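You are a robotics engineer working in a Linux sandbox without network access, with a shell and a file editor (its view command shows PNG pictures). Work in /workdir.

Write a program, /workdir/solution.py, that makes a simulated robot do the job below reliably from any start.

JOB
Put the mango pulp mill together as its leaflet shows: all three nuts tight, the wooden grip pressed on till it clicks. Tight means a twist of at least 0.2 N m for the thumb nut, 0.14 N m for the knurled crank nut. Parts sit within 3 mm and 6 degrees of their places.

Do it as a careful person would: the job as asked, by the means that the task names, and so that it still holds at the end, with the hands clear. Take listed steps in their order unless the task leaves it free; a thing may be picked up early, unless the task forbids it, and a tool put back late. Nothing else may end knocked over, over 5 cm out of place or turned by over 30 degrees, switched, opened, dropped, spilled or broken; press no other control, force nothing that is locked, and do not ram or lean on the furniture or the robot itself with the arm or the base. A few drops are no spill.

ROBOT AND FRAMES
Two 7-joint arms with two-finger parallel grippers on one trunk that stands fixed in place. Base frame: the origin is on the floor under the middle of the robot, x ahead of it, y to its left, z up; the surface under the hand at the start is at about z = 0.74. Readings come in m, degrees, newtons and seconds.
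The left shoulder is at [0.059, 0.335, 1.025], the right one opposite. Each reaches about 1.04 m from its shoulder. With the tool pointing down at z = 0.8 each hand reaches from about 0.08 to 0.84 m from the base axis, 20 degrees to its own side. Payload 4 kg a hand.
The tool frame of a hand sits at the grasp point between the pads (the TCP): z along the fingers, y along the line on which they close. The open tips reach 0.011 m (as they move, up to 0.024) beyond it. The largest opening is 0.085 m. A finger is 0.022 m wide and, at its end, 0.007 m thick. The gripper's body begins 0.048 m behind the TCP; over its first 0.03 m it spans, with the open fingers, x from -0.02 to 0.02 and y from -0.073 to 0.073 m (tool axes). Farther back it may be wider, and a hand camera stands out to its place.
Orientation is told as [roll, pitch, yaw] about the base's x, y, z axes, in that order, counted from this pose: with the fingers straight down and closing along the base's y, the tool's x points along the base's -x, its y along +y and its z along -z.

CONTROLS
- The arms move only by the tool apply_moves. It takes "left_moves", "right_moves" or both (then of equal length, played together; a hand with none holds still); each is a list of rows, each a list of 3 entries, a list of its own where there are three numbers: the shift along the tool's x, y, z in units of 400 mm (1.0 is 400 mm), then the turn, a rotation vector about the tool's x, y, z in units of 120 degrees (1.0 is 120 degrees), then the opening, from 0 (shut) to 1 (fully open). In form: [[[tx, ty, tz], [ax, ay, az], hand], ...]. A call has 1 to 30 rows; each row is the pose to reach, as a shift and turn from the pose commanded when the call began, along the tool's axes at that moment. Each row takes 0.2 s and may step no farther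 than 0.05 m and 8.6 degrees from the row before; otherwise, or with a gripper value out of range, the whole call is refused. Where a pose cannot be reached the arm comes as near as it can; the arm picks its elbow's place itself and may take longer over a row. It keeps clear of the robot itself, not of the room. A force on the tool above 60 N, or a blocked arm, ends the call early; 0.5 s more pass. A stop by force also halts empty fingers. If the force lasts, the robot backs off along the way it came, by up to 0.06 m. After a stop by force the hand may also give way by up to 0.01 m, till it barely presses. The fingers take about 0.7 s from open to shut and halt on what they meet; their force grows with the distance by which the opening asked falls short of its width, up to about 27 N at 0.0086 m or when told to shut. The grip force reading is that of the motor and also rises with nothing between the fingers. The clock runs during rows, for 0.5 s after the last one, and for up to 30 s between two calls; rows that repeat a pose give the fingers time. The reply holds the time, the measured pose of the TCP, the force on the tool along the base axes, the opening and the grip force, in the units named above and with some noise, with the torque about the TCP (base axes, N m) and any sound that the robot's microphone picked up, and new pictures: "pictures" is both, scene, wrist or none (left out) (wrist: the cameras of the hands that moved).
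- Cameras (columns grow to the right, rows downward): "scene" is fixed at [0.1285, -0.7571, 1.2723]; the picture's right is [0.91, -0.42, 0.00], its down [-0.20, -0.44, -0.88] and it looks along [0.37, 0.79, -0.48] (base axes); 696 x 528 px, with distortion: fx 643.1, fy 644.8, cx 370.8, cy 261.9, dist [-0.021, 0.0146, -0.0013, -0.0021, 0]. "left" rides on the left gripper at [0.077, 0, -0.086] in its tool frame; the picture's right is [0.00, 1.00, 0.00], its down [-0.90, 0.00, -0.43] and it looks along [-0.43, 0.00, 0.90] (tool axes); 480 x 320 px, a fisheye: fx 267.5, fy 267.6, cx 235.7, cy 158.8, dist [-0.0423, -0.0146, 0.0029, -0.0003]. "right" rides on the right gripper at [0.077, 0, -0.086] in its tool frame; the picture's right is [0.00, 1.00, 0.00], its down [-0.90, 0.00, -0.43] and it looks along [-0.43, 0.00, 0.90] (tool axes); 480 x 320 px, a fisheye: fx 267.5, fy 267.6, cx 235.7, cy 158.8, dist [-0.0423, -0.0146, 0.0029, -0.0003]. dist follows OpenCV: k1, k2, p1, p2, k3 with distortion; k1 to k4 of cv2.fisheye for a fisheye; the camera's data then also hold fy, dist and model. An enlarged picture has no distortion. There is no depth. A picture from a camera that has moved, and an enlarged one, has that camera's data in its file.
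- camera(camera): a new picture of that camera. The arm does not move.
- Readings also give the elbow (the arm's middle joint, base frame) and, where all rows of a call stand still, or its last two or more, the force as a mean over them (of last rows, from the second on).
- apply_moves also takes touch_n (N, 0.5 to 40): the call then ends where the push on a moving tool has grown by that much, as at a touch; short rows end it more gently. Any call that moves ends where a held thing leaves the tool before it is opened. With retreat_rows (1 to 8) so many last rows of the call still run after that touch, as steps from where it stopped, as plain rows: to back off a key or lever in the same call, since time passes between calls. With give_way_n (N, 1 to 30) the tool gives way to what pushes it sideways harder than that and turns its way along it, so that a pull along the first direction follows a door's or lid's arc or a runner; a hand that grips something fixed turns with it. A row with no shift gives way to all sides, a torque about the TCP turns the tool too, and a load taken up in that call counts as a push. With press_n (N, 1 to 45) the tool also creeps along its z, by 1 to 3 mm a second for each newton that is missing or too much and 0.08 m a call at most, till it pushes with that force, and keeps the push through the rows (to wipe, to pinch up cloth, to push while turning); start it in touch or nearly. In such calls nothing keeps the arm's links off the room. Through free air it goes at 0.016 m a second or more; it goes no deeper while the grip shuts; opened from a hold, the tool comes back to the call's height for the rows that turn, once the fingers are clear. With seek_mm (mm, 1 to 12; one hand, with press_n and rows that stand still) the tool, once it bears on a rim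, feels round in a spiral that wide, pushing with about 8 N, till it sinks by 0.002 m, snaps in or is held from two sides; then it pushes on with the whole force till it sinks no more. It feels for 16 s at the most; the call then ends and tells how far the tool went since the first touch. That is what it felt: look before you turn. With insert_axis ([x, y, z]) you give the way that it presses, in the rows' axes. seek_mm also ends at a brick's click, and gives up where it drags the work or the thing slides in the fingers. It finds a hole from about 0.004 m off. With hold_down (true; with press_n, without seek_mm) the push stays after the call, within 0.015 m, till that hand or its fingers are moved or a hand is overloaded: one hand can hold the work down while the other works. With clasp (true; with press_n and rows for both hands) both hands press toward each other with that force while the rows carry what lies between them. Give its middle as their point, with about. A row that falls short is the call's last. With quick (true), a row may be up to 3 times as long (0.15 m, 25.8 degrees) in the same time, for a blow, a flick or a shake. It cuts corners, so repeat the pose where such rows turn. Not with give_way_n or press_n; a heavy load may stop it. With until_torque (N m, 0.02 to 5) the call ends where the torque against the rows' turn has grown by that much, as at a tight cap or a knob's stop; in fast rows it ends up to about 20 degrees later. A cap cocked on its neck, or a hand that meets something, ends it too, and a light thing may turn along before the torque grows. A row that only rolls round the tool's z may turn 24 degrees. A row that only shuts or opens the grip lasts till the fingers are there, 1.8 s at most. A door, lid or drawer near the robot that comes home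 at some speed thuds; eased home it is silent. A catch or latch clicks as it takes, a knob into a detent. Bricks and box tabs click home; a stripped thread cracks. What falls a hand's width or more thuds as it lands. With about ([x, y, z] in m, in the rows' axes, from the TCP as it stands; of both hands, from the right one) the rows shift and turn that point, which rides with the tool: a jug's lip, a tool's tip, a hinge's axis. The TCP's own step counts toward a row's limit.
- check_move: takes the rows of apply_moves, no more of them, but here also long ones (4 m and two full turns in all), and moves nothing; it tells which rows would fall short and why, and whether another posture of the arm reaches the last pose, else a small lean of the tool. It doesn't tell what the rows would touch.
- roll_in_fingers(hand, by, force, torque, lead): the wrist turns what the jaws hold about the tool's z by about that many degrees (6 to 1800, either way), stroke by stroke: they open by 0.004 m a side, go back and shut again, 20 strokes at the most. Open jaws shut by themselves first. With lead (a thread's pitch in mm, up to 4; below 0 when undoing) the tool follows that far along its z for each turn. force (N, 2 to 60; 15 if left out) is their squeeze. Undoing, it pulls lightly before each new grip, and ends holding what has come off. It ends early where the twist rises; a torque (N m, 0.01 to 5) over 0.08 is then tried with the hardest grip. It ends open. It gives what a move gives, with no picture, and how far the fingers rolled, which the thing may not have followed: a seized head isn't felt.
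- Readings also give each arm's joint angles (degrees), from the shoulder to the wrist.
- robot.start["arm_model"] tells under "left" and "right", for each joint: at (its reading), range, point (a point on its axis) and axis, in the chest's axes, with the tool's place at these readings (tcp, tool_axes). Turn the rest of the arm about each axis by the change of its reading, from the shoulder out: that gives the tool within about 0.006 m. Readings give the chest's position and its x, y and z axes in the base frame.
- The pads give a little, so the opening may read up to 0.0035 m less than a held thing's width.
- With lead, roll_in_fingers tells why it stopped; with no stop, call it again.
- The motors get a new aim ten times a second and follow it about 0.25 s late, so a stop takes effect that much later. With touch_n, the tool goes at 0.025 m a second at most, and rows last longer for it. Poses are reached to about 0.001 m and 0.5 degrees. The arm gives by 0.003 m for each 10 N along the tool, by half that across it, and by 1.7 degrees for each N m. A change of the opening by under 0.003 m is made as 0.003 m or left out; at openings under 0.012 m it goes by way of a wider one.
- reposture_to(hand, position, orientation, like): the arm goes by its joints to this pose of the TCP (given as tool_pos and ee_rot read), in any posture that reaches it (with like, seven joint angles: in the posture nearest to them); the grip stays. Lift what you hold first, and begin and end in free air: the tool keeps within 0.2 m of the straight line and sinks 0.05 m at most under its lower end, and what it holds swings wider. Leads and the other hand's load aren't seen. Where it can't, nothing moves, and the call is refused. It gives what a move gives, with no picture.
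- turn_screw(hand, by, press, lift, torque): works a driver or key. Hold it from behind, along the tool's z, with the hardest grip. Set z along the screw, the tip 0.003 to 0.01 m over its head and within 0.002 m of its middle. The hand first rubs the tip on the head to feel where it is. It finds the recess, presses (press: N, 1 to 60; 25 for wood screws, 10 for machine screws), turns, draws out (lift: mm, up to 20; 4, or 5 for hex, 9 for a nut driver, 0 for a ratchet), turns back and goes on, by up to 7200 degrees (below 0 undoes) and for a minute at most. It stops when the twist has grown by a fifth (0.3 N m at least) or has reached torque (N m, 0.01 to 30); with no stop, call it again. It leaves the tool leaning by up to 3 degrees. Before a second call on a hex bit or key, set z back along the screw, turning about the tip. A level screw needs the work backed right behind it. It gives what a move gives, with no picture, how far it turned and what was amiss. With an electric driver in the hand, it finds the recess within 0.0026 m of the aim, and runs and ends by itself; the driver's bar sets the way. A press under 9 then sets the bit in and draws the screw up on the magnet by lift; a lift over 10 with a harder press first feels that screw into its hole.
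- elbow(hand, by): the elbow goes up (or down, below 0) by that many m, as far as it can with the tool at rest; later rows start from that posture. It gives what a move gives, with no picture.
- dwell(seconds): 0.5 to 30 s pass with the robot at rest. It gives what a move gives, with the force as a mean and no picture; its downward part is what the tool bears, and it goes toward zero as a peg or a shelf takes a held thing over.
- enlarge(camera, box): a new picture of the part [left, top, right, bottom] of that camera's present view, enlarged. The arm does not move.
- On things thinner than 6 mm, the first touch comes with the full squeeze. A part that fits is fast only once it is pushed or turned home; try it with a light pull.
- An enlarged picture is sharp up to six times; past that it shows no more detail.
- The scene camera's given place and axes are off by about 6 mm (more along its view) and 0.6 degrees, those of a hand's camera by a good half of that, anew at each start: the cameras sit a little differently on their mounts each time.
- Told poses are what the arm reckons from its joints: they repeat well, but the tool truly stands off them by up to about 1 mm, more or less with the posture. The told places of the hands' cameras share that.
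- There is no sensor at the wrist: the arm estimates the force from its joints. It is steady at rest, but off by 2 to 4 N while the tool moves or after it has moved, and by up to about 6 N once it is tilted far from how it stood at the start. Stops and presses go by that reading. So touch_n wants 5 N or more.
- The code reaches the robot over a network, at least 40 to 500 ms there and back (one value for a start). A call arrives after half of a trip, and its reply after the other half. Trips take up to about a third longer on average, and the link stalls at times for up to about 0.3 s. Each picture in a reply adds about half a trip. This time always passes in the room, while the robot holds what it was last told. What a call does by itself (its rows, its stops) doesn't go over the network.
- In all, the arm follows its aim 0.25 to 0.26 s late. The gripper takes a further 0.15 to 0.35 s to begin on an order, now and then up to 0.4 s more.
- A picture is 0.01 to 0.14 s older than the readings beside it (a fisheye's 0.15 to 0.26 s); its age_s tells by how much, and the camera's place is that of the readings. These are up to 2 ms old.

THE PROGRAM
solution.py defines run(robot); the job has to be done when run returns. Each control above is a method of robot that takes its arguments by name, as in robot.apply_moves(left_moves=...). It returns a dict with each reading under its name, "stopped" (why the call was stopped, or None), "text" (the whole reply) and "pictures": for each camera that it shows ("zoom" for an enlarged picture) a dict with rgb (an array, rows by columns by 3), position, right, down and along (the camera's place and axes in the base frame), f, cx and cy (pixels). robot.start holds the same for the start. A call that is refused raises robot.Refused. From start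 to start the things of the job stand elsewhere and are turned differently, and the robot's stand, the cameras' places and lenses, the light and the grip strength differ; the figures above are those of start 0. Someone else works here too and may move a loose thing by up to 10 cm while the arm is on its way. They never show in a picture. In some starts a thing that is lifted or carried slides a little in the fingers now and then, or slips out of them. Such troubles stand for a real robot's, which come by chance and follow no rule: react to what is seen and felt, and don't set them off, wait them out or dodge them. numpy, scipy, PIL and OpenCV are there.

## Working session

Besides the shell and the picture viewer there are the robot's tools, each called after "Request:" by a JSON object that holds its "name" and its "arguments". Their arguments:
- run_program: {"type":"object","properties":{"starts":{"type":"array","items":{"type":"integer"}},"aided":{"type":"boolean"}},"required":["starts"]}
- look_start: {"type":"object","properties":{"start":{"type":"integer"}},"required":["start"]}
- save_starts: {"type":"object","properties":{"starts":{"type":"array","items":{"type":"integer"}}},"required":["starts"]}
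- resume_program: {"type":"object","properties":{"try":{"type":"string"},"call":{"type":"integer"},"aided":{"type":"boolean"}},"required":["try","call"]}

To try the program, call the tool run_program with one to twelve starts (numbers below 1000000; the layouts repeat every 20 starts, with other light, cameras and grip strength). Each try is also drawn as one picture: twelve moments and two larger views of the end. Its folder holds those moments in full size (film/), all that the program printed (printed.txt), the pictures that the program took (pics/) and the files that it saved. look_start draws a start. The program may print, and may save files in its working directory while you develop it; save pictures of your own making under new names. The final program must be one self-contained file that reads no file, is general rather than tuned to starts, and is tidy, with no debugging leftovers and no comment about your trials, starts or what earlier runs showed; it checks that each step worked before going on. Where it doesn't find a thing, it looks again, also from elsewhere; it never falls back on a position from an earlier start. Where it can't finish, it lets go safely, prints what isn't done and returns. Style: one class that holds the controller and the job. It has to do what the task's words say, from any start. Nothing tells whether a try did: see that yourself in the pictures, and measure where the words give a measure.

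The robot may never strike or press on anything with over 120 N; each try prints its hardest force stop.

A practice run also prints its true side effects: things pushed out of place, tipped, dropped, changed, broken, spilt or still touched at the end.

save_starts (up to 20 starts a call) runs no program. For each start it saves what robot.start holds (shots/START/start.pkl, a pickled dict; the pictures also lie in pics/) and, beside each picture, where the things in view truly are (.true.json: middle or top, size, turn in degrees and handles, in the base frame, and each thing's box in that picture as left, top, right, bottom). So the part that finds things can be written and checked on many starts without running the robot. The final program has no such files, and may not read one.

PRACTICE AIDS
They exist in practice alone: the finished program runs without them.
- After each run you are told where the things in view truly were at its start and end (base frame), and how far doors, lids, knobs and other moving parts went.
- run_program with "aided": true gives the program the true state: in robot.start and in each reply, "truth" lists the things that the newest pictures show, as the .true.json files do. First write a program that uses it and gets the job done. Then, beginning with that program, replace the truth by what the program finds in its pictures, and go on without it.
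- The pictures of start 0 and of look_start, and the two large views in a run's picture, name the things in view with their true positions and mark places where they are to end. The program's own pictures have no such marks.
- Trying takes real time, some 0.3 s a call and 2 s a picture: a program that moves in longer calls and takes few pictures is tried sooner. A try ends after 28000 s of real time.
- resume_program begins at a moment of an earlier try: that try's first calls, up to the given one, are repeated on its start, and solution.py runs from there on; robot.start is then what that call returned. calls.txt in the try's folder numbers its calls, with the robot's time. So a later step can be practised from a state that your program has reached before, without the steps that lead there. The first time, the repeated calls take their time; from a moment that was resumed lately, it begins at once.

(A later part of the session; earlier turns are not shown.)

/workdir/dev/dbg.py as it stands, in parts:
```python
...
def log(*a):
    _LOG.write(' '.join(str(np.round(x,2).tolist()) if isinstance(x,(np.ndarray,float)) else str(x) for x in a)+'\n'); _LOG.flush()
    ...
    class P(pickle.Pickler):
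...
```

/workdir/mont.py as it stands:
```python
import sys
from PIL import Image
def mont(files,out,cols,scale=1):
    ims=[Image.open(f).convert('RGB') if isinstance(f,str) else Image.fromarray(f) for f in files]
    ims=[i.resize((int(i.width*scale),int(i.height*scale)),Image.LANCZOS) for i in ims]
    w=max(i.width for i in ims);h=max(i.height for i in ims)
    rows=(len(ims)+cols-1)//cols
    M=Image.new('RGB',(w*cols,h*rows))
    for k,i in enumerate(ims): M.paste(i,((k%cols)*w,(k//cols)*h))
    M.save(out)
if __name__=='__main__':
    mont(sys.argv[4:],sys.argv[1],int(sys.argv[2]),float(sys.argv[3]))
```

```bash
cd /workdir && python3 mont.py v/a.png 3 0.9 runs/027_start1/fit{130,131,133,136,137,139}.jpg; sed -n '/MOUNT_CRANK_NUT/,$p' runs/027_start1/log.txt | cut -c1-260 | grep -v "TRUE" | sed -n '76,135p'; grep -h "FIT.* stand" runs/027_start1/log.txt | cut -c1-110 | head -24
```

```text
  #296 t882 r apply  (409.6 46.9 996.9 | 0.1 3.9 -60.3) F [-1.0, 0.9, 0.3] Mz -0.04 w 21.6 j67 73 67 el 244 -219 1387
  #297 t883 r apply  (409.4 47.2 990.8 | 0.1 3.9 -59.7) F [-1.3, 1.5, 0.4] Mz 0.04 w 21.6 j67 72 68 el 246 -219 1386
  FIT142 stand (409.2 43.1 740.0 | 0.0 0.0 155.6) d [-1.21, -2.05, 0.0] sup 0.54 n 78
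SEE_HELD right
  FIT143 crank nut (408.7 48.6 962.8 | 0.1 0.1 -24.7) d [0.18, -0.17, 0.01] sup 0.92 n 52
  FIT144 crank nut (408.8 48.5 962.8 | -0.3 -0.4 -24.7) d [0.26, -0.3, -0.03] sup 0.94 n 52
  FIT145 crank nut (408.8 48.5 962.8 | -0.3 -0.4 -24.7) d [0.26, -0.3, -0.03] sup 0.94 n 52
  HELD True crank nut (-0.3 0.1 28.0 | 2.3 -3.0 -35.1) world (408.7 48.6 962.8 | 0.1 0.1 -24.7)
  FIT146 stud (411.0 42.8 939.9 | 0.0 0.0 155.6) d [-0.19, -0.11, 0.0] sup 0.83 n 6
  #301 t885 r apply  (411.5 41.0 990.5 | -0.1 3.4 -60.3) F [-1.5, 2.0, -1.1] Mz -0.05 w 21.6 j67 72 68 el 245 -220 1386
  #302 t886 r apply  (412.1 42.3 983.9 | 0.1 3.9 -59.7) F [-1.3, 0.9, -0.4] Mz -0.03 w 21.6 j67 71 68 el 248 -221 1385
  #303 t888 r apply {'touch_n': 9} (411.7 41.2 970.1 | 0.5 3.6 -60.1) F [-0.3, 0.6, -0.8] Mz 0.09 w 21.6 j67 68 68 el 249 -219 1384
LOWER right
  #304 t890 r apply {'touch_n': 7} (412.2 41.1 966.9 | 0.0 3.8 -60.2) F [-0.1, 0.2, 0.3] Mz -0.01 w 21.6 j67 68 68 el 252 -218 1382 stopped in row 8 (right hand): TOUCH
  #305 t892 r apply {'touch_n': 7} (412.5 41.1 966.9 | 0.0 3.8 -60.1) F [0.5, 0.2, -0.8] Mz -0.06 w 21.6 j67 68 68 el 252 -218 1382 stopped in row 6 (right hand): TOUCH
  #306 t898 r apply {'press_n': 8, 'seek_mm': 3} (414.8 36.3 960.7 | 0.0 3.9 -59.8) F [-0.2, 0.5, 0.2] Mz -0.05 w 21.6 j67 67 68 el 254 -221 1382 the right tool went since the first touch: [0.0019, -0.005, -0.0061] stopped in row 3 (right hand): it sank and be
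  #307 t900 r apply {'touch_n': 7} (415.8 36.3 960.0 | 0.1 3.9 -59.8) F [0.3, 0.6, -0.2] Mz -0.01 w 21.6 j67 67 69 el 255 -221 1381 stopped in row 6 (right hand): TOUCH
  END True [4.13, -5.09, -2.89]
  #308 t902 l apply  (409.2 366.4 1068.6 | -0.1 8.4 50.6) F [-0.9, 0.7, 0.7] Mz -0.12 w 30.9 j67 85 123 el 130 447 1423
  #309 t904 l apply  (418.3 364.1 1066.6 | 0.1 6.8 92.4) F [-1.1, 0.7, 0.1] Mz -0.03 w 30.9 j67 78 89 el 109 408 1435
  #310 t907 l apply  (432.8 362.1 1064.5 | 0.2 4.5 148.8) F [-1.0, 0.4, -1.2] Mz -0.12 w 30.9 j67 74 32 el 105 381 1440
  #311 t910 l apply  (446.7 360.4 1062.5 | 0.0 2.8 -155.0) F [-1.1, 0.3, -0.6] Mz 0.01 w 30.9 j67 75 -29 el 126 379 1437
  #312 t912 l apply  (459.6 358.2 1058.9 | -0.2 0.1 -98.7) F [-2.4, 1.4, 0.1] Mz -0.03 w 30.4 j67 78 -83 el 153 375 1433
  #313 t914 l apply  (448.1 288.1 1060.1 | -0.4 -37.6 -98.4) F [0.6, 1.2, 0.9] Mz -0.13 w 30.9 j67 84 -65 el 185 438 1412
  #314 t916 l apply  (436.2 219.3 1060.8 | 2.1 -75.1 -101.0) F [-0.6, -1.4, -1.0] Mz -0.2 w 30.9 j67 84 -48 el 244 533 1344
  #315 t918 l apply  (428.2 170.3 947.7 | -0.2 -74.9 -98.4) F [-1.0, 0.7, -1.5] Mz 0.13 w 30.9 j67 68 -36 el 310 548 1284
  #316 t920 l apply  (423.0 135.1 949.2 | -0.4 -74.9 -98.3) F [-0.6, -0.1, -1.3] Mz -0.02 w 30.4 j67 63 -35 el 318 537 1285
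  #317 t922 l apply {'touch_n': 8} (419.4 110.3 949.6 | -0.5 -74.9 -98.2) F [-0.9, 0.9, -1.1] Mz -0.03 w 30.4 j67 60 -34 el 326 527 1285
  #318 t923 l apply  (419.4 110.5 949.5 | -0.5 -74.9 -98.2) F [-1.1, 1.0, -1.2] Mz -0.02 w 10.7 j67 60 -34 el 326 527 1285
  #319 t924 r apply  (415.6 36.3 960.4 | 0.6 3.7 -59.8) F [0.8, 0.5, -0.8] Mz 0.11 w 30.0 j67 67 68 el 253 -221 1383
SCREW crank nut
  #320 t926 r apply  (414.9 37.7 962.5 | -0.6 0.1 -60.0) F [-0.9, 0.1, 0.0] Mz 0.0 w 30.0 j67 70 66 el 252 -206 1378
  #321 t989 r roll_ {'lead': 1.0, 'torque': 0.25, 'by': 1100.0} (406.7 48.1 962.8 | -0.1 0.2 6.6) F [-0.3, 0.0, 0.4] Mz 0.03 w 12.8 j67 98 -176 el 96 34 1234 fingers rolled: 632.0 strokes: 7
  #322 t991 r apply  (413.6 40.5 961.8 | 0.4 -0.1 6.8) F [-3.0, 5.0, 2.3] Mz 0.1 w 13.7 j67 97 -174 el 101 32 1236
  #323 t992 r apply  (415.6 35.6 963.0 | -0.2 -0.1 6.4) F [0.0, 1.3, 5.4] Mz 0.07 w 13.2 j67 98 -174 el 103 32 1236
  #324 t993 r apply  (416.0 36.6 963.0 | 0.2 0.0 6.9) F [-0.3, -0.4, 8.5] Mz 0.11 w 12.8 j67 97 -173 el 104 31 1237
  #325 t994 r apply  (415.8 37.4 962.8 | 0.1 -0.2 6.5) F [0.6, 0.2, 11.4] Mz 0.03 w 13.2 j67 97 -174 el 103 31 1237
  #326 t996 r apply  (415.2 38.7 962.0 | 0.0 0.1 6.5) F [1.0, 1.7, 15.0] Mz -0.01 w 13.7 j67 98 -174 el 104 32 1236
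  #327 t998 r roll_ {'lead': 1.0, 'torque': 0.25, 'by': 1100.0} (414.2 39.4 961.9 | -0.5 0.1 6.5) F [1.0, 0.9, -1.3] Mz 0.03 w 0.0 j67 98 -175 el 102 32 1235 fingers rolled: 0.0 strokes: 0 stopped: the jaws are shut, and hold nothing
!!! screw Lost the crank nut came off its stud
  #330 t1001 l apply  (419.7 110.4 949.6 | -0.5 -74.9 -98.2) F [-2.0, 0.1, -2.1] Mz 0.11 w 29.6 j67 60 -34 el 326 527 1285
  #331 t1003 l apply  (427.8 159.6 950.0 | -0.4 -74.9 -98.2) F [-0.6, -3.0, -0.8] Mz -0.19 w 29.6 j67 67 -36 el 312 544 1285
  #332 t1004 l elbow {'by': 0.2} (427.3 159.8 949.6 | -0.2 -75.1 -98.6) F [-0.9, -0.6, -0.6] Mz -0.13 w 29.6 j67 78 -26 el 334 473 1310 left hand out of reach, approached as far as the arm can: row 1
  #333 t1006 l apply  (436.5 219.7 1059.6 | -0.4 -75.0 -98.4) F [-0.7, -1.3, -1.4] Mz -0.12 w 29.6 j67 94 -40 el 267 468 1364
  #334 t1008 l apply  (442.7 253.8 1059.7 | -0.2 -56.5 -98.3) F [-2.9, -1.6, -0.6] Mz 0.26 w 29.6 j67 92 -49 el 227 430 1398
  #335 t1009 l apply  (452.2 305.5 1060.7 | -0.2 -27.9 -98.5) F [-1.0, 0.6, 0.0] Mz 0.04 w 29.6 j67 86 -62 el 181 380 1425
  #336 t1011 l apply  (460.3 358.0 1059.7 | 0.0 -0.2 -99.2) F [-0.5, 0.3, 0.9] Mz -0.04 w 29.6 j67 78 -77 el 153 347 1435
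MOUNT_CRANK_NUT
TAKE crank nut
SURVEY crank nut
  #337 t1012 r apply  (414.2 39.0 994.0 | -0.5 0.1 6.5) F [1.2, 0.0, -2.0] Mz 0.07 w 0.0 j67 102 -176 el 106 27 1243
  #338 t1016 r apply  (406.0 -50.4 1018.1 | -0.3 3.4 119.1) F [1.8, 1.1, -0.9] Mz 0.0 w 0.0 j67 83 -67 el 85 -74 1358
  #339 t1020 r apply  (399.1 -138.2 1044.9 | 0.0 7.2 -127.6) F [-0.5, 0.5, -0.7] Mz -0.03 w 0.0 j67 68 37 el 88 -262 1439
  #340 t1023 r apply  (393.9 -183.0 1058.1 | 0.1 9.2 -71.2) F [-0.8, 1.1, -0.2] Mz -0.02 w 0.0 j67 78 104 el 107 -270 1439
  #341 t1026 r apply  (390.4 -226.7 1069.4 | 0.1 11.8 -15.3) F [0.3, -0.3, -0.5] Mz -0.03 w 0.0 j67 91 164 el 143 -258 1431
  SPOT crank nut (508 -284 -0) (756 -4 -0) (524 -220 -0) (178 -419 -0)
  FIT147 crank nut (506.1 -281.5 744.4 | 0.0 0.0 0.0) d [0.79, -0.04, 0.4] sup 0.24 n 83
  FIT148 crank nut (508.1 -285.1 754.3 | -0.8 -90.0 74.2) d [-0.56, 0.39, -0.31] sup 0.48 n 67
  FIT149 crank nut (511.9 -272.2 754.3 | 179.1 -89.6 74.1) d [-0.32, 0.04, -0.28] sup 0.67 n 110
  FIT150 crank nut (504.0 -280.9 760.9 | 1.0 1.2 0.0) d [-0.62, 0.54, -0.1] sup 0.23 n 124
  FIT1 stand (407.8 47.7 740.0 | 0.0 0.0 158.7) d [-0.38, -0.02, 0.0] sup 0.83 n 803
  FIT2 stand (407.9 47.8 740.0 | 0.0 0.0 158.7) d [0.07, 0.07, 0.0] sup 0.79 n 803
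  FIT13 stand (407.8 47.6 740.0 | 0.0 0.0 159.0) d [-0.16, -0.11, 0.0] sup 0.85 n 530
  FIT27 stand (407.9 48.0 740.0 | 0.0 0.0 158.9) d [0.13, -0.49, 0.0] sup 0.82 n 427
  FIT34 stand (407.8 47.8 740.0 | 0.0 0.0 159.0) d [-0.06, -0.26, 0.0] sup 0.85 n 252
  FIT41 stand (406.9 47.7 740.0 | 0.0 0.0 158.7) d [0.04, -0.02, 0.0] sup 0.88 n 410
  FIT75 stand (407.6 47.2 740.0 | 0.0 0.0 158.4) d [-0.22, -0.58, 0.0] sup 0.82 n 247
  FIT83 stand (407.2 46.3 740.0 | 0.0 0.0 157.8) d [-0.39, -0.85, 0.0] sup 0.66 n 228
  FIT90 stand (407.6 47.5 740.0 | 0.0 0.0 158.6) d [0.4, 1.23, 0.0] sup 0.83 n 198
  FIT98 stand (406.7 47.6 740.0 | 0.0 0.0 158.3) d [-0.02, 0.06, 0.0] sup 0.83 n 299
  FIT106 stand (408.6 48.1 740.0 | 0.0 0.0 158.9) d [1.03, -0.35, 0.0] sup 0.75 n 207
  FIT130 stand (410.9 44.1 740.0 | 0.0 0.0 158.7) d [-0.22, -0.64, 0.0] sup 0.30 n 71
  FIT131 stand (407.9 48.0 740.0 | 0.0 0.0 157.8) d [-1.08, -1.08, 0.0] sup 0.62 n 149
  FIT132 stand (408.5 48.3 740.0 | 0.0 0.0 157.7) d [-0.2, -0.53, 0.0] sup 0.61 n 193
  FIT133 stand (412.4 44.7 740.0 | 0.0 0.0 157.8) d [1.34, -0.29, 0.0] sup 0.41 n 80
  FIT134 stand (407.7 48.5 740.0 | 0.0 0.0 157.7) d [-0.83, -0.52, 0.0] sup 0.72 n 148
  FIT135 stand (407.8 48.4 740.0 | 0.0 0.0 157.8) d [-0.7, -0.04, 0.0] sup 0.64 n 192
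  FIT136 stand (410.4 46.0 740.0 | 0.0 0.0 158.5) d [-0.7, 0.99, 0.0] sup 0.42 n 93
  FIT137 stand (408.6 46.6 740.0 | 0.0 0.0 158.8) d [-1.63, 0.24, 0.0] sup 0.50 n 113
  FIT138 stand (411.5 46.7 740.0 | 0.0 0.0 159.4) d [1.24, 0.1, 0.0] sup 0.57 n 138
  FIT139 stand (412.7 45.2 740.0 | 0.0 0.0 159.4) d [1.18, 0.15, 0.0] sup 0.39 n 114
  FIT140 stand (407.9 48.1 740.0 | 0.0 0.0 157.8) d [-1.0, -0.87, 0.0] sup 0.68 n 146
  FIT141 stand (408.7 48.5 740.0 | 0.0 0.0 157.5) d [0.03, -0.41, 0.0] sup 0.64 n 191
  FIT142 stand (409.2 43.1 740.0 | 0.0 0.0 155.6) d [-1.21, -2.05, 0.0] sup 0.54 n 78
```

View /workdir/v/a.png

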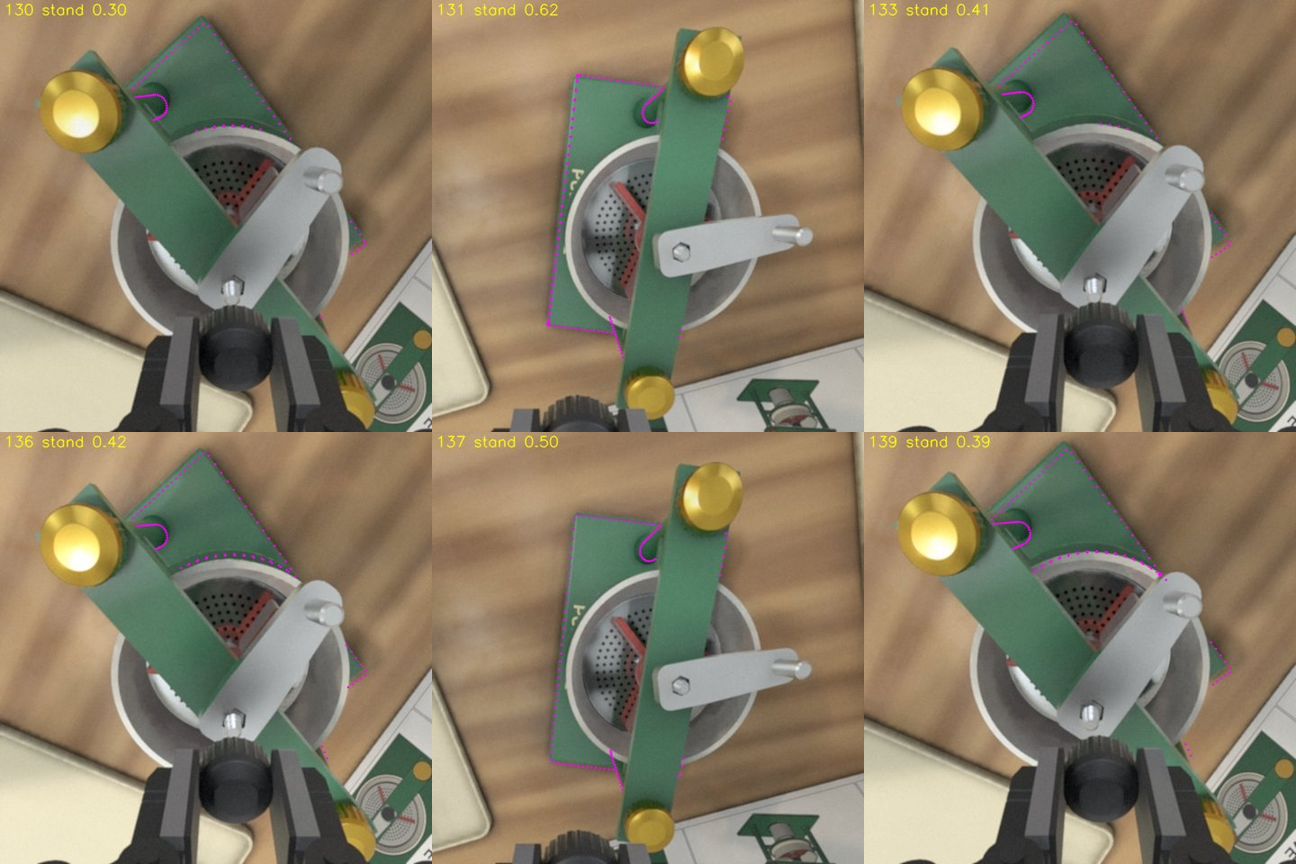

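```bash
cd /workdir && cat dev/ld.py dev/refit.py; nproc; python3 - <<'E'
import re,glob,collections,numpy as np
E=collections.defaultdict(list); S=[]
for f in sorted(glob.glob('runs/027_*/log.txt')):
    part=None
    for l in open(f):
        if l.startswith('MOUNT_'): part=l.strip()
        if l.startswith('  END'): E[part].append((f[9:-8],l.split()[1],eval(l[l.index('['):])))
        m=re.match(r'  FIT(\d+) stud .* d (\[.*\]) sup (\S+) n (\d+)',l)
        if m: S.append((f[14:-8],part[6:11],m[3],m[4]))
for p,v in E.items():
    a=np.array([x[2] for x in v if x[1]=='True']); print(p,len(v),'false',[(x[0],x[2]) for x in v if x[1]!='True'],'lat max %.1f'%np.hypot(a[:,0],a[:,1]).max(),'dz',np.sort(a[:,2]).round(1).tolist())
print(S)
E
grep -c seek_mm runs/027_*/log.txt
```

```text
import sys,pickle
exec(open('/workdir/src/a_geom.py').read()); exec(open('/workdir/src/b_parts.py').read())
FC=np.load('/workdir/dev/fcal.npy')
def view0(f,ci=None):
    d=pickle.load(open(f,'rb')); C=np.array([d['right'],d['down'],d['along']]).T; u,_,v=np.linalg.svd(C)
    cal=FC[ci if ci is not None else {'left':0,'right':3}[d['hand']]]
    cam=Pose(np.array(d['position'])*1e3,u@v).nudged(np.r_[cal[:3]*1e3,np.degrees(cal[3:])])
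    return View(d,cam,Pose(d['tool'][0]*1e3,d['tool'][1]),85)
def overlay(v,items,k=1,gam=.8,crop=None,others=()):
    im=cv2.resize((255*(v.rgb/255)**gam).astype(np.uint8),None,fx=k,fy=k,interpolation=cv2.INTER_CUBIC); allp=[]
    for n,(sol,pose) in enumerate(items):
        rows=visible_edges(sol,pose,v.camera.p,[v.gripper,*others,*[it for m,it in enumerate(items) if m!=n]])
        for u in (v.project(pose(rows[:,:3]))+.5)*k-.5:
            cv2.circle(im,tuple(int(round(a*16)) for a in u),14,[(255,0,255),(0,255,255),(255,255,0)][n%3],-1,cv2.LINE_AA,4); allp.append(u)
    if crop:
        a=np.array(allp); lo=np.maximum(a.min(0)-crop,0).astype(int); hi=(a.max(0)+crop).astype(int); im=im[lo[1]:hi[1],lo[0]:hi[0]]
    return im
def tile(ims,cols,out):
    rows=[]
    for k in range(0,len(ims),cols):
        h=max(i.shape[0] for i in ims[k:k+cols])
        rows.append(np.hstack([np.pad(i,((0,h-i.shape[0]),(0,2),(0,0))) for i in ims[k:k+cols]]))
    w=max(r.shape[1] for r in rows); cv2.imwrite(out,np.vstack([np.pad(r,((0,2),(0,w-r.shape[1]),(0,0))) for r in rows])[:,:,::-1])
import sys,pickle,glob
exec(open('/workdir/dev/ld.py').read())
NAMED={p.name:p.solids for p in [STAND]+PARTS}; NAMED['stud']=STUD_END
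def load(f):
    d=pickle.load(open(f,'rb'))
    vs=[View(dict(rgb=cv2.imdecode(v[0],1),f=v[1],cx=v[2][0],cy=v[2][1]),Pose(v[3],v[4]),Pose(v[5],v[6]),v[7]) for v in d['views']]
    return vs[0],NAMED[d['name']],Pose(*d['start']),Pose(*d['pose']),[(NAMED[n],Pose(p,R)) for n,p,R in d['others']],d
def wide(f):
    v=pickle.load(open(f.replace('.jpg','.pkl'),'rb'))
    return View(dict(rgb=cv2.imread(f)[:,:,::-1],f=v[0],cx=v[1][0],cy=v[1][1]),Pose(v[2],v[3]),Pose(v[4],v[5]),v[6]),v[7]
def ps(P):
    e=Rotation.from_matrix(P.R if P.R[2,2]>0 else P.R@FINGERS_DOWN).as_euler('xyz',degrees=True)
    return '(%.1f %.1f %.1f | %.1f %.1f %.1f)'%(*P.p,*e)
2
MOUNT_CUP 12 false [] lat max 1.1 dz [1.5, 1.7, 2.0, 2.1, 2.4, 2.5, 2.6, 2.8, 2.8, 2.9, 3.0, 3.1]
MOUNT_HOPPER 12 false [] lat max 0.9 dz [-1.4, -1.0, -0.9, -0.8, -0.7, -0.6, -0.6, -0.6, -0.5, -0.5, -0.4, 0.2]
MOUNT_SIEVE 12 false [] lat max 0.8 dz [-0.0, 0.1, 0.2, 0.2, 0.2, 0.3, 0.4, 0.4, 0.4, 0.4, 0.4, 0.5]
MOUNT_PADDLE 12 false [] lat max 0.9 dz [-1.4, -1.2, -1.0, -1.0, -0.9, -0.9, -0.8, -0.8, -0.8, -0.7, -0.7, -0.7]
MOUNT_SLEEVE 12 false [] lat max 0.9 dz [-1.2, -1.1, -1.0, -0.3, 0.2, 0.3, 0.4, 0.4, 0.6, 0.7, 0.7, 1.1]
MOUNT_BRIDGE 13 false [('start8', [-1.16, 1.16, 9.66])] lat max 1.7 dz [-1.0, -0.5, -0.5, -0.3, -0.3, -0.2, -0.1, -0.1, -0.0, -0.0, 0.0, 0.0]
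MOUNT_THUMB_NUT 24 false [] lat max 2.0 dz [-1.1, -0.5, -0.4, -0.4, -0.4, -0.4, -0.4, -0.3, -0.2, -0.1, -0.1, -0.0, -0.0, -0.0, -0.0, 0.0, 0.1, 0.1, 0.1, 0.2, 0.2, 0.2, 0.2, 0.3]
MOUNT_CRANK 12 false [] lat max 0.7 dz [-0.3, -0.2, -0.2, -0.1, -0.1, -0.0, -0.0, 0.0, 0.0, 0.1, 0.1, 0.2]
MOUNT_CRANK_NUT 12 false [] lat max 6.6 dz [-2.9, -1.1, -0.4, -0.3, -0.1, -0.1, 0.0, 0.0, 0.0, 0.0, 0.2, 1.5]
MOUNT_GRIP 11 false [] lat max 1.4 dz [-0.5, -0.3, 0.5, 0.6, 0.7, 0.8, 0.8, 1.0, 1.0, 1.2, 1.2]
[('1', 'THUMB', '0.75', '52'), ('1', 'THUMB', '0.66', '44'), ('1', 'CRANK', '0.83', '6'), ('11', 'THUMB', '0.62', '52'), ('11', 'THUMB', '0.77', '47'), ('11', 'CRANK', '0.82', '39'), ('12', 'THUMB', '0.91', '32'), ('12', 'THUMB', '0.82', '44'), ('12', 'CRANK', '0.85', '47'), ('13', 'THUMB', '0.98', '44'), ('13', 'THUMB', '0.85', '52'), ('13', 'CRANK', '0.96', '23'), ('14', 'THUMB', '0.64', '42'), ('14', 'THUMB', '0.74', '47'), ('14', 'CRANK', '0.88', '52'), ('15', 'THUMB', '0.76', '41'), ('15', 'THUMB', '0.80', '20'), ('15', 'CRANK', '0.87', '39'), ('17', 'THUMB', '0.74', '50'), ('17', 'THUMB', '0.76', '46'), ('17', 'CRANK', '0.85', '47'), ('4', 'THUMB', '0.72', '36'), ('4', 'THUMB', '0.89', '37'), ('4', 'CRANK', '0.87', '47'), ('5', 'THUMB', '0.76', '33'), ('5', 'THUMB', '0.62', '42'), ('5', 'CRANK', '0.79', '47'), ('6', 'THUMB', '0.76', '46'), ('6', 'THUMB', '0.73', '52'), ('6', 'CRANK', '0.84', '44'), ('7', 'THUMB', '0.69', '52'), ('7', 'THUMB', '0.80', '40'), ('7', 'CRANK', '0.94', '47'), ('8', 'THUMB', '0.88', '50'), ('8', 'THUMB', '0.74', '47'), ('8', 'CRANK', '0.85', '47')]
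runs/027_start1/log.txt:1
runs/027_start11/log.txt:1
runs/027_start12/log.txt:0
runs/027_start13/log.txt:0
runs/027_start14/log.txt:0
runs/027_start15/log.txt:0
runs/027_start17/log.txt:3
runs/027_start4/log.txt:1
runs/027_start5/log.txt:0
runs/027_start6/log.txt:1
runs/027_start7/log.txt:0
runs/027_start8/log.txt:2
```

```bash
cd /workdir && sed -n '/^MOUNT_PADDLE/,/^MOUNT_SLEEVE/p' runs/027_start17/log.txt | grep -v "TRUE \(pulp\|mill [hbc]\|s\|t\|k\|c\)" | cut -c1-210 | sed -n '1,70p'
```

```text
MOUNT_PADDLE
TAKE paddle
CHOOSE_GRASP paddle
  GRASP (529.2 178.1 740.0 | 0.0 0.0 25.8) tilt 0 (35, 0) room 12.0
  #82 t133 l apply  (517.0 69.5 968.0 | -0.3 0.1 42.1) F [1.2, -1.1, 1.1] Mz -0.09 w 32.3 j67 72 100 el 286 263 1373
  #83 t134 l apply  (529.2 178.2 967.6 | 0.0 0.1 35.2) F [0.9, -1.3, 0.0] Mz -0.06 w 32.3 j67 69 117 el 272 321 1388
  #84 t137 l apply  (529.1 178.4 871.0 | 0.1 0.1 34.8) F [1.2, 0.0, 0.8] Mz 0.11 w 32.0 j67 54 116 el 310 310 1362
  FIT32 paddle (526.8 178.4 743.6 | 0.0 0.0 25.7) d [-1.39, -0.6, 3.61] sup 0.78 n 437
  FIT33 paddle (526.7 178.4 744.0 | 0.0 0.0 25.6) d [0.01, 0.0, 0.0] sup 0.78 n 437
  #86 t140 l apply  (526.5 178.7 859.7 | 0.1 0.1 34.8) F [-0.7, -0.4, 1.2] Mz 0.14 w 32.0 j67 53 115 el 314 310 1360
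  #87 t144 l apply {'touch_n': 9} (526.7 177.9 804.9 | 0.2 0.1 35.3) F [1.1, 1.0, 1.0] Mz 0.1 w 32.0 j67 45 113 el 342 301 1336
  #88 t145 l apply  (526.7 177.9 805.0 | 0.1 0.1 35.3) F [1.3, 0.9, 1.3] Mz 0.11 w 11.6 j67 45 113 el 342 301 1336
  #89 t147 l apply  (526.1 178.0 972.0 | -0.1 -0.1 35.2) F [0.3, 0.2, -0.5] Mz 0.03 w 0.0 j67 69 117 el 268 321 1391 stopped in row 6 (left hand): the held thing left the tool; the commanded pose is now the mea
  #90 t148 r dwell {'seconds': 0.8} (400.1 -290.2 1069.9 | 0.0 10.2 -15.2) F [-0.9, -0.7, -0.2] Mz 0.01 w 85.3 j67 88 162 el 146 -328 1437
!!! mount_paddle Lost the paddle slipped out of the hand
  TRUE mill paddle [0.577, 0.148, 0.787] yaw -28.0 tilt 0 [0.744, 0.83]
MOUNT_PADDLE
TAKE paddle
SURVEY paddle
  #93 t152 l apply  (475.9 237.1 1069.9 | 0.1 -0.2 15.1) F [1.2, 0.0, -0.4] Mz -0.02 w 0.0 j67 81 144 el 187 354 1425
  SPOT paddle (568 152 94)
  FIT34 paddle (571.0 152.2 743.1 | 0.0 0.0 92.4) d [0.37, -0.35, -0.92] sup 0.89 n 447
  FIT35 paddle (569.6 156.3 747.8 | 0.1 -10.3 98.7) d [-0.03, -0.28, 0.08] sup 0.46 n 459
  FIT36 paddle (573.1 151.1 747.9 | 0.4 -8.7 -27.5) d [-0.12, 0.19, 0.19] sup 0.65 n 465
  FIT37 paddle (568.1 152.0 748.1 | 2.1 3.0 91.3) d [0.8, 2.86, -2.76] sup 0.61 n 464
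  FIT38 paddle (564.0 155.1 750.2 | -0.7 8.6 -27.3) d [1.06, -0.99, -0.72] sup 0.58 n 430
  FIT39 paddle (558.4 156.4 772.9 | 0.4 72.7 160.0) d [0.03, -0.23, 1.14] sup 0.35 n 467
  FIT40 paddle (583.5 154.1 772.2 | -10.3 68.1 -9.7) d [-0.79, -0.34, 0.47] sup 0.31 n 472
  FIT41 paddle (570.6 152.4 744.0 | 0.0 0.0 92.4) d [0.02, -0.0, 0.0] sup 0.89 n 447
CHOOSE_GRASP paddle
  GRASP (570.6 152.4 744.0 | 0.0 0.0 92.4) tilt 0 (35, 0) room 12.0
  #96 t176 l apply  (570.6 151.6 967.0 | -0.1 0.1 35.0) F [-0.7, 1.3, -0.4] Mz 0.12 w 32.0 j67 74 116 el 310 305 1363
  #97 t178 l apply  (569.9 152.3 875.1 | -0.1 0.1 35.0) F [0.7, 0.8, 1.1] Mz -0.04 w 32.0 j67 60 114 el 339 301 1338
  FIT42 paddle (569.5 152.3 743.1 | 0.0 0.0 92.6) d [0.53, 0.49, -0.88] sup 0.93 n 459
  FIT43 paddle (567.6 153.4 747.3 | 0.5 -4.5 93.0) d [0.51, -2.25, -0.46] sup 0.58 n 471
  FIT44 paddle (566.5 150.8 746.4 | -0.7 -6.5 -147.2) d [1.53, 1.34, -1.3] sup 0.67 n 458
  FIT45 paddle (569.1 150.0 748.3 | -0.5 5.3 93.1) d [-0.05, 1.95, -2.62] sup 0.52 n 474
  FIT46 paddle (570.8 153.3 749.3 | -0.2 11.2 -147.5) d [0.62, 0.34, -1.63] sup 0.59 n 428
  FIT47 paddle (563.2 155.2 772.5 | 1.3 71.6 147.9) d [0.26, 0.04, 0.77] sup 0.35 n 434
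  FIT48 paddle (580.7 148.5 772.1 | -3.7 72.5 -36.2) d [-0.23, -0.01, 0.32] sup 0.33 n 434
  FIT49 paddle (569.2 152.1 744.0 | 0.0 0.0 92.6) d [-0.0, 0.01, 0.0] sup 0.92 n 459
  #99 t200 l apply  (569.8 152.6 859.9 | -0.1 0.1 35.0) F [0.2, -0.1, 2.1] Mz 0.01 w 32.0 j67 58 113 el 345 300 1333
  #100 t204 l apply {'touch_n': 9} (568.8 151.9 805.1 | 0.1 -0.3 35.0) F [0.7, -0.1, 2.6] Mz 0.11 w 32.0 j67 51 111 el 366 291 1311
  #101 t205 l apply  (568.6 152.0 804.9 | 0.1 -0.3 35.0) F [0.6, 0.0, 2.7] Mz 0.12 w 11.9 j67 51 111 el 366 291 1311
  #102 t208 l apply  (569.3 152.0 1003.3 | 0.1 -0.3 35.0) F [1.1, -0.9, -1.5] Mz 0.0 w 11.9 j67 79 116 el 300 304 1370
  #103 t210 l apply  (504.8 -39.7 1002.7 | 0.1 -0.4 27.4) F [-0.5, -0.6, -0.6] Mz 0.02 w 11.9 j67 84 103 el 304 201 1342
  #104 t212 l apply  (506.3 -39.1 959.7 | 0.1 0.0 27.4) F [1.2, 0.1, -0.1] Mz 0.02 w 11.9 j67 78 103 el 313 200 1335
  FIT50 stand (505.8 -38.9 740.0 | 0.0 0.0 3.8) d [-0.25, 0.22, 0.0] sup 0.91 n 245
SEE_HELD left
  FIT51 paddle (506.6 -39.0 898.8 | 0.0 0.1 84.8) d [0.21, -0.09, -0.02] sup 0.87 n 326
  FIT52 paddle (506.8 -38.9 898.5 | -0.0 0.1 84.8) d [0.34, -0.03, -0.26] sup 0.86 n 323
  FIT53 paddle (506.8 -38.9 898.5 | -0.0 0.1 84.8) d [0.34, -0.03, -0.26] sup 0.86 n 323
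  HELD True paddle (-0.4 -0.2 60.9 | 0.0 0.2 -57.4) world (506.6 -39.0 898.8 | 0.0 0.1 84.8)
  TRUE mill paddle [0.514, -0.044, 0.942] yaw -35.0 tilt 0 [0.899, 0.985]
  #107 t215 l apply  (505.9 -38.8 945.5 | 0.1 -0.1 27.4) F [0.5, 0.4, -0.7] Mz -0.04 w 11.9 j67 76 102 el 316 199 1332
  #108 t216 l apply {'touch_n': 9} (504.8 -39.4 932.3 | 0.1 0.0 27.9) F [0.4, 0.0, 0.3] Mz 0.09 w 11.9 j67 74 101 el 319 198 1329
LOWER left
  #109 t221 l apply {'touch_n': 7} (504.6 -39.4 913.6 | 0.1 0.0 27.9) F [0.0, 0.8, 0.5] Mz 0.04 w 11.9 j67 71 101 el 323 196 1325 stopped in row 20 (left hand): TOUCH
  END True [-0.77, -0.25, -1.22]
LEAVE paddle
  #110 t222 l apply  (504.7 -39.1 913.7 | 0.3 -0.3 27.6) F [-0.3, 0.4, 0.0] Mz -0.03 w 27.5 j67 71 101 el 323 195 1324
  #111 t224 l apply  (505.6 -38.6 983.8 | 0.3 -0.3 27.6) F [-0.5, 0.4, -1.0] Mz -0.06 w 27.5 j67 82 103 el 309 200 1339
  FIT54 paddle (504.9 -38.7 853.0 | -0.2 -0.2 84.9) d [0.31, 0.26, -0.91] sup 0.84 n 471
SEAT paddle (0.0 0.0 113.9 | -0.2 -0.2 81.1) stand (505.8 -38.9 740.0 | 0.0 0.0 3.8) lett 1.92
  TRUE mill paddle [0.512, -0.044, 0.896] yaw -35.0 tilt 0 [0.853, 0.939]
STATE 113 4
ATTEMPT
MOUNT_SLEEVE
```

```bash
cd /workdir && for s in 11 17 4 6 8; do echo "== $s"; python3 - runs/027_start$s/log.txt <<'E'
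import sys,re
L=open(sys.argv[1]).read().split('\n')
for i,l in enumerate(L):
    if 'seek_mm' in l:
        j=i
        while not (L[j].startswith('  FIT') and ' stand ' in L[j]): j-=1
        k=i
        while not L[k].startswith('MOUNT'): k-=1
        print(L[k])
        for m in L[j:i+3]:
            if m.startswith(('  FIT','  HELD','  TRUE','  END')) and not (m.startswith('  FIT') and not(' stand ' in m or ' stud ' in m or 'paddle' in m)) or 'seek' in m: print(re.sub(r"F \[.*first touch:",'',m)[:190])
        n=next((m for m in L[i:] if m.startswith('SEAT')),''); print(n[:120]); q=L.index(n); print(L[q+1][:100]); print(L[q+2][:100])
E
done
```

```text
== 11
MOUNT_CRANK_NUT
  FIT104 stand (362.9 6.0 740.0 | 0.0 0.0 138.3) d [-0.82, -0.6, 0.0] sup 0.81 n 83
  HELD True crank nut (-0.0 -0.0 28.1 | 0.1 -0.2 -35.0) world (364.2 3.1 963.9 | -0.2 0.4 -25.1)
  TRUE knurled crank nut [0.364, 0.003, 0.972] yaw -120.0 tilt 0 [0.964, 0.981]
  FIT108 stud (364.4 5.1 939.9 | 0.0 0.0 138.3) d [0.24, -0.18, 0.0] sup 0.82 n 39
  #269 t993 r apply {'press_n': 8, 'seek_mm': 3} (363.1 4.1 961.9 | 0.2 0.3 -60.7)  [-0.0021, -0.001, -0.0043]
  END True [-1.13, -0.97, -1.1]
SEAT crank nut (0.0 0.0 189.0 | 0.4 1.5 0.0) stand (364.3 6.2 740.0 | 0.0 0.0 138.5) lett -2.45
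  TRUE pulp mill stand [0.364, 0.004, 0.832] yaw -42.0 tilt 0 [0.74, 0.924]
  TRUE mill paddle [0.37, -0.002, 0.896] yaw -47.0 tilt 0 [0.853, 0.939]
== 17
MOUNT_BRIDGE
  FIT87 stand (506.7 -37.8 740.0 | 0.0 0.0 3.0) d [-0.1, 0.57, 0.0] sup 0.63 n 226
  HELD True bridge (-0.4 -0.0 25.3 | 0.2 -0.3 -179.8) world (509.6 -82.5 954.4 | 0.1 -0.8 3.8)
  TRUE mill bridge [0.509, -0.083, 0.958] yaw -176.0 tilt 0 [0.954, 0.963]
  #164 t319 r apply {'press_n': 8, 'seek_mm': 3} (505.9 -38.0 930.3 | -0.1 0.0 -176.4)  [-0.002, 0.0003, -0.015] stopped in row 3 (right hand): it sank and bears again, or is held from two s
  END True [-1.48, -0.23, 0.03]
SEAT bridge (0.0 0.0 165.0 | 0.5 -0.5 0.7) stand (506.7 -37.8 740.0 | 0.0 0.0 3.0) lett 1.92
  TRUE pulp mill stand [0.506, -0.039, 0.832] yaw 4.0 tilt 0 [0.74, 0.924]
  TRUE mill bridge [0.505, -0.038, 0.909] yaw -176.0 tilt 0 [0.905, 0.913]
MOUNT_THUMB_NUT
  FIT94 stand (505.7 -37.8 740.0 | 0.0 0.0 3.3) d [-0.22, 0.03, 0.0] sup 0.88 n 353
  HELD True thumb nut (0.2 0.0 27.4 | -0.1 0.1 -35.0) world (427.6 -42.6 947.4 | -0.0 -0.1 -25.1)
  TRUE thumb nut [0.404, -0.236, 0.753] yaw -99.0 tilt 0 [0.744, 0.762]
  TRUE thumb nut [0.427, -0.042, 0.956] yaw -124.0 tilt 0 [0.947, 0.965]
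  FIT98 stud (425.8 -42.4 924.0 | 0.0 0.0 3.3) d [0.03, -0.16, 0.0] sup 0.74 n 50
  #188 t359 r apply {'press_n': 8, 'seek_mm': 3} (426.8 -44.3 946.0 | 0.2 0.4 -59.8)  [0.0007, -0.0021, -0.0051] stopped in row 3 (right hand): it sank and bears again, or is held from two s
  END True [0.89, -1.77, -0.4]
SEAT thumb nut (-80.0 0.0 173.0 | -2.3 -0.2 0.0) stand (505.7 -37.8 740.0 | 0.0 0.0 3.3) lett 1.92
  TRUE pulp mill stand [0.506, -0.039, 0.832] yaw 4.0 tilt 0 [0.74, 0.924]
  TRUE thumb nut [0.404, -0.236, 0.753] yaw -99.0 tilt 0 [0.744, 0.762]
MOUNT_THUMB_NUT
  FIT102 stand (505.8 -38.6 740.0 | 0.0 0.0 3.7) d [0.12, 0.1, 0.0] sup 0.85 n 247
  HELD True thumb nut (0.3 -0.0 27.1 | 0.4 0.0 -35.1) world (586.3 -33.5 948.0 | 0.1 -0.0 -25.2)
  TRUE thumb nut [0.586, -0.033, 0.957] yaw -124.0 tilt 0 [0.948, 0.966]
  TRUE thumb nut [0.426, -0.044, 0.922] yaw -129.0 tilt 0 [0.913, 0.931]
  FIT106 stud (585.3 -32.9 924.0 | 0.0 0.0 3.7) d [0.02, -0.12, 0.0] sup 0.76 n 46
  #218 t633 r apply {'press_n': 8, 'seek_mm': 3} (586.7 -34.5 945.7 | 0.0 0.4 -59.7)  [0.0012, -0.0015, -0.0053] stopped in row 3 (right hand): it sank and bears again, or is held from two s
  END True [1.32, -1.22, -0.4]
SEAT thumb nut (80.0 0.0 173.0 | 0.8 -0.7 -0.0) stand (505.8 -38.6 740.0 | 0.0 0.0 3.7) lett 1.92
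  TRUE pulp mill stand [0.506, -0.039, 0.832] yaw 4.0 tilt 0 [0.74, 0.924]
  TRUE thumb nut [0.586, -0.034, 0.922] yaw -130.0 tilt 0 [0.913, 0.931]
== 4
MOUNT_CRANK_NUT
  FIT114 stand (507.5 -80.8 740.0 | 0.0 0.0 98.3) d [-0.33, 0.07, 0.0] sup 0.82 n 76
  HELD True crank nut (0.6 0.1 25.9 | 0.3 -0.7 -35.1) world (507.3 -80.6 965.6 | 0.1 -1.1 -25.1)
  TRUE knurled crank nut [0.508, -0.081, 0.974] yaw -126.0 tilt 1 [0.966, 0.983]
  FIT118 stud (507.2 -79.3 939.9 | 0.0 0.0 98.3) d [0.04, 0.01, 0.0] sup 0.87 n 47
  #249 t804 r apply {'press_n': 8, 'seek_mm': 3} (508.1 -83.0 960.4 | 0.0 1.3 -59.5)  [0.0001, -0.0028, -0.0041] stopped in row 3 (right hand): it sank and bears again, or is held from two s
  END True [0.32, -2.91, -0.41]
SEAT crank nut (0.0 0.0 189.0 | 2.1 0.8 0.0) stand (507.3 -81.3 740.0 | 0.0 0.0 98.0) lett -2.1
  TRUE pulp mill stand [0.508, -0.082, 0.832] yaw -82.0 tilt 0 [0.74, 0.924]
  TRUE mill paddle [0.514, -0.087, 0.896] yaw -48.0 tilt 0 [0.853, 0.939]
== 6
MOUNT_THUMB_NUT
  FIT86 stand (458.9 -6.9 740.0 | 0.0 0.0 160.9) d [-0.15, 0.32, 0.0] sup 0.87 n 309
  HELD True thumb nut (0.0 -0.0 27.3 | 0.1 0.2 -35.0) world (383.0 17.2 947.0 | -0.2 0.1 -24.9)
  TRUE thumb nut [0.383, 0.018, 0.956] yaw -118.0 tilt 0 [0.947, 0.965]
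  TRUE thumb nut [0.535, -0.034, 0.922] yaw -128.0 tilt 0 [0.913, 0.931]
  FIT90 stud (383.2 19.6 924.0 | 0.0 0.0 160.9) d [-0.11, -0.0, 0.0] sup 0.73 n 52
  #202 t535 r apply {'press_n': 8, 'seek_mm': 3} (383.5 18.0 945.9 | 0.7 0.0 -60.2)  [0.0006, -0.0018, -0.0051] stopped in row 3 (right hand): it sank and bears again, or is held from two si
  END True [0.37, -1.57, -0.41]
SEAT thumb nut (80.0 0.0 173.0 | 2.8 -0.1 -0.0) stand (458.9 -6.9 740.0 | 0.0 0.0 160.9) lett -2.24
  TRUE pulp mill stand [0.459, -0.007, 0.832] yaw -19.0 tilt 0 [0.74, 0.924]
  TRUE thumb nut [0.384, 0.019, 0.922] yaw -128.0 tilt 0 [0.913, 0.931]
== 8
MOUNT_BRIDGE
  FIT80 stand (418.6 67.2 740.0 | 0.0 0.0 107.4) d [-0.94, -0.39, 0.0] sup 0.68 n 227
  HELD True bridge (-0.2 -0.1 24.9 | -0.1 -0.4 -179.9) world (462.7 81.1 953.5 | 0.0 -0.4 108.4)
  TRUE mill bridge [0.463, 0.081, 0.957] yaw -72.0 tilt 0 [0.953, 0.962]
  #158 t254 r apply {'press_n': 8, 'seek_mm': 3} (417.3 68.8 939.5 | 0.5 -1.9 -72.3)  [-0.0016, 0.0011, -0.0055] stopped in row 3 (right hand): it sank and bears again, or is held from two s
  END False [-1.16, 1.16, 9.66]
SEAT bridge (0.0 0.0 165.0 | -0.6 -0.4 0.4) stand (419.0 67.5 740.0 | 0.0 0.0 107.7) lett 1.92
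  TRUE pulp mill stand [0.42, 0.068, 0.832] yaw 108.0 tilt 0 [0.74, 0.924]
  TRUE mill bridge [0.42, 0.069, 0.909] yaw -72.0 tilt 0 [0.905, 0.913]
MOUNT_BRIDGE
  FIT84 stand (419.0 67.5 740.0 | 0.0 0.0 107.7) d [0.45, 0.36, 0.0] sup 0.73 n 229
  HELD True bridge (-0.5 -0.1 29.1 | 0.0 4.4 180.0) world (461.7 80.2 952.1 | -0.1 4.9 107.5)
  TRUE mill bridge [0.462, 0.08, 0.957] yaw -73.0 tilt 5 [0.944, 0.969]
  #170 t274 r apply {'press_n': 8, 'seek_mm': 3} (420.8 67.2 933.5 | -0.4 4.6 -72.0)  [0.0004, 0.0009, -0.0149] stopped in row 3 (right hand): it sank and bears again, or is held from two si
  END True [1.16, 1.22, -0.51]
SEAT bridge (0.0 0.0 165.0 | -0.6 -0.4 0.4) stand (419.0 67.5 740.0 | 0.0 0.0 107.7) lett 1.92
  TRUE pulp mill stand [0.42, 0.068, 0.832] yaw 108.0 tilt 0 [0.74, 0.924]
  TRUE mill bridge [0.42, 0.069, 0.909] yaw -72.0 tilt 0 [0.905, 0.913]
```

```bash
cd /workdir && cat > dev/aimstats.py <<'E'
import re,glob,sys,numpy as np
rows=[]
for f in sorted(sum([glob.glob(f'runs/{r}_*/log.txt') for r in sys.argv[1:]],[])):
    T=open(f).read()
    for sec in re.split(r'\n(?=MOUNT_)',T):
        if not sec.startswith(('MOUNT_THUMB','MOUNT_CRANK_NUT')) or '\nSEAT' not in sec or '!!!' in sec: continue
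        nm='thumb nut' if 'THUMB' in sec[:12] else 'knurled crank nut'
        h=list(re.finditer(r'HELD True .* world \((\S+) (\S+) (\S+)',sec))[-1]; H=np.array([float(x) for x in h.groups()])
        tr=lambda txt,P:min((np.array(eval(m))*1e3 for m in re.findall(r'TRUE '+nm+r' (\[[^\]]*\])',txt)),key=lambda q:np.linalg.norm(q[:2]-P[:2]))
        try: Ht=tr(sec[h.end():sec.index('LOWER',h.end())],H)
        except ValueError: continue
        s=list(re.finditer(r'stud \((\S+) (\S+) (\S+).*sup (\S+) n (\d+)',sec))[-1]; S=np.array([float(x) for x in s.groups()[:3]])
        St=tr(sec[sec.index('\nSEAT'):],S); R=np.array([[.5,-.866],[.866,.5]])
        e=np.array(eval(re.findall(r'END True (.*)',sec)[-1]))
        a,b=R@(H-Ht)[:2],R@(S-St)[:2]; rows.append((nm[0]=='t',*a,*b,*(b-a),'seek_mm' in sec))
        print(f[9:-8],nm[:5],'held err',a.round(1),'stud err',b.round(1),'net',(b-a).round(1),'end',(R@e[:2]).round(1),'SEEK'*('seek_mm' in sec))
A=np.array(rows,float)
for k in (1,0): print(A[A[:,0]==k,1:7].mean(0).round(2),A[A[:,0]==k,1:7].std(0).round(2))
E
python3 dev/aimstats.py 027 020 017
```

```text
Traceback (most recent call last):
  File "/workdir/dev/aimstats.py", line 8, in <module>
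    h=list(re.finditer(r'HELD True .* world \((\S+) (\S+) (\S+)',sec))[-1]; H=np.array([float(x) for x in h.groups()])
      ~~~~~~~~~~~~~~~~~~~~~~~~~~~~~~~~~~~~~~~~~~~~~~~~~~~~~~~~~~~~~~~~^^^^
IndexError: list index out of range
```

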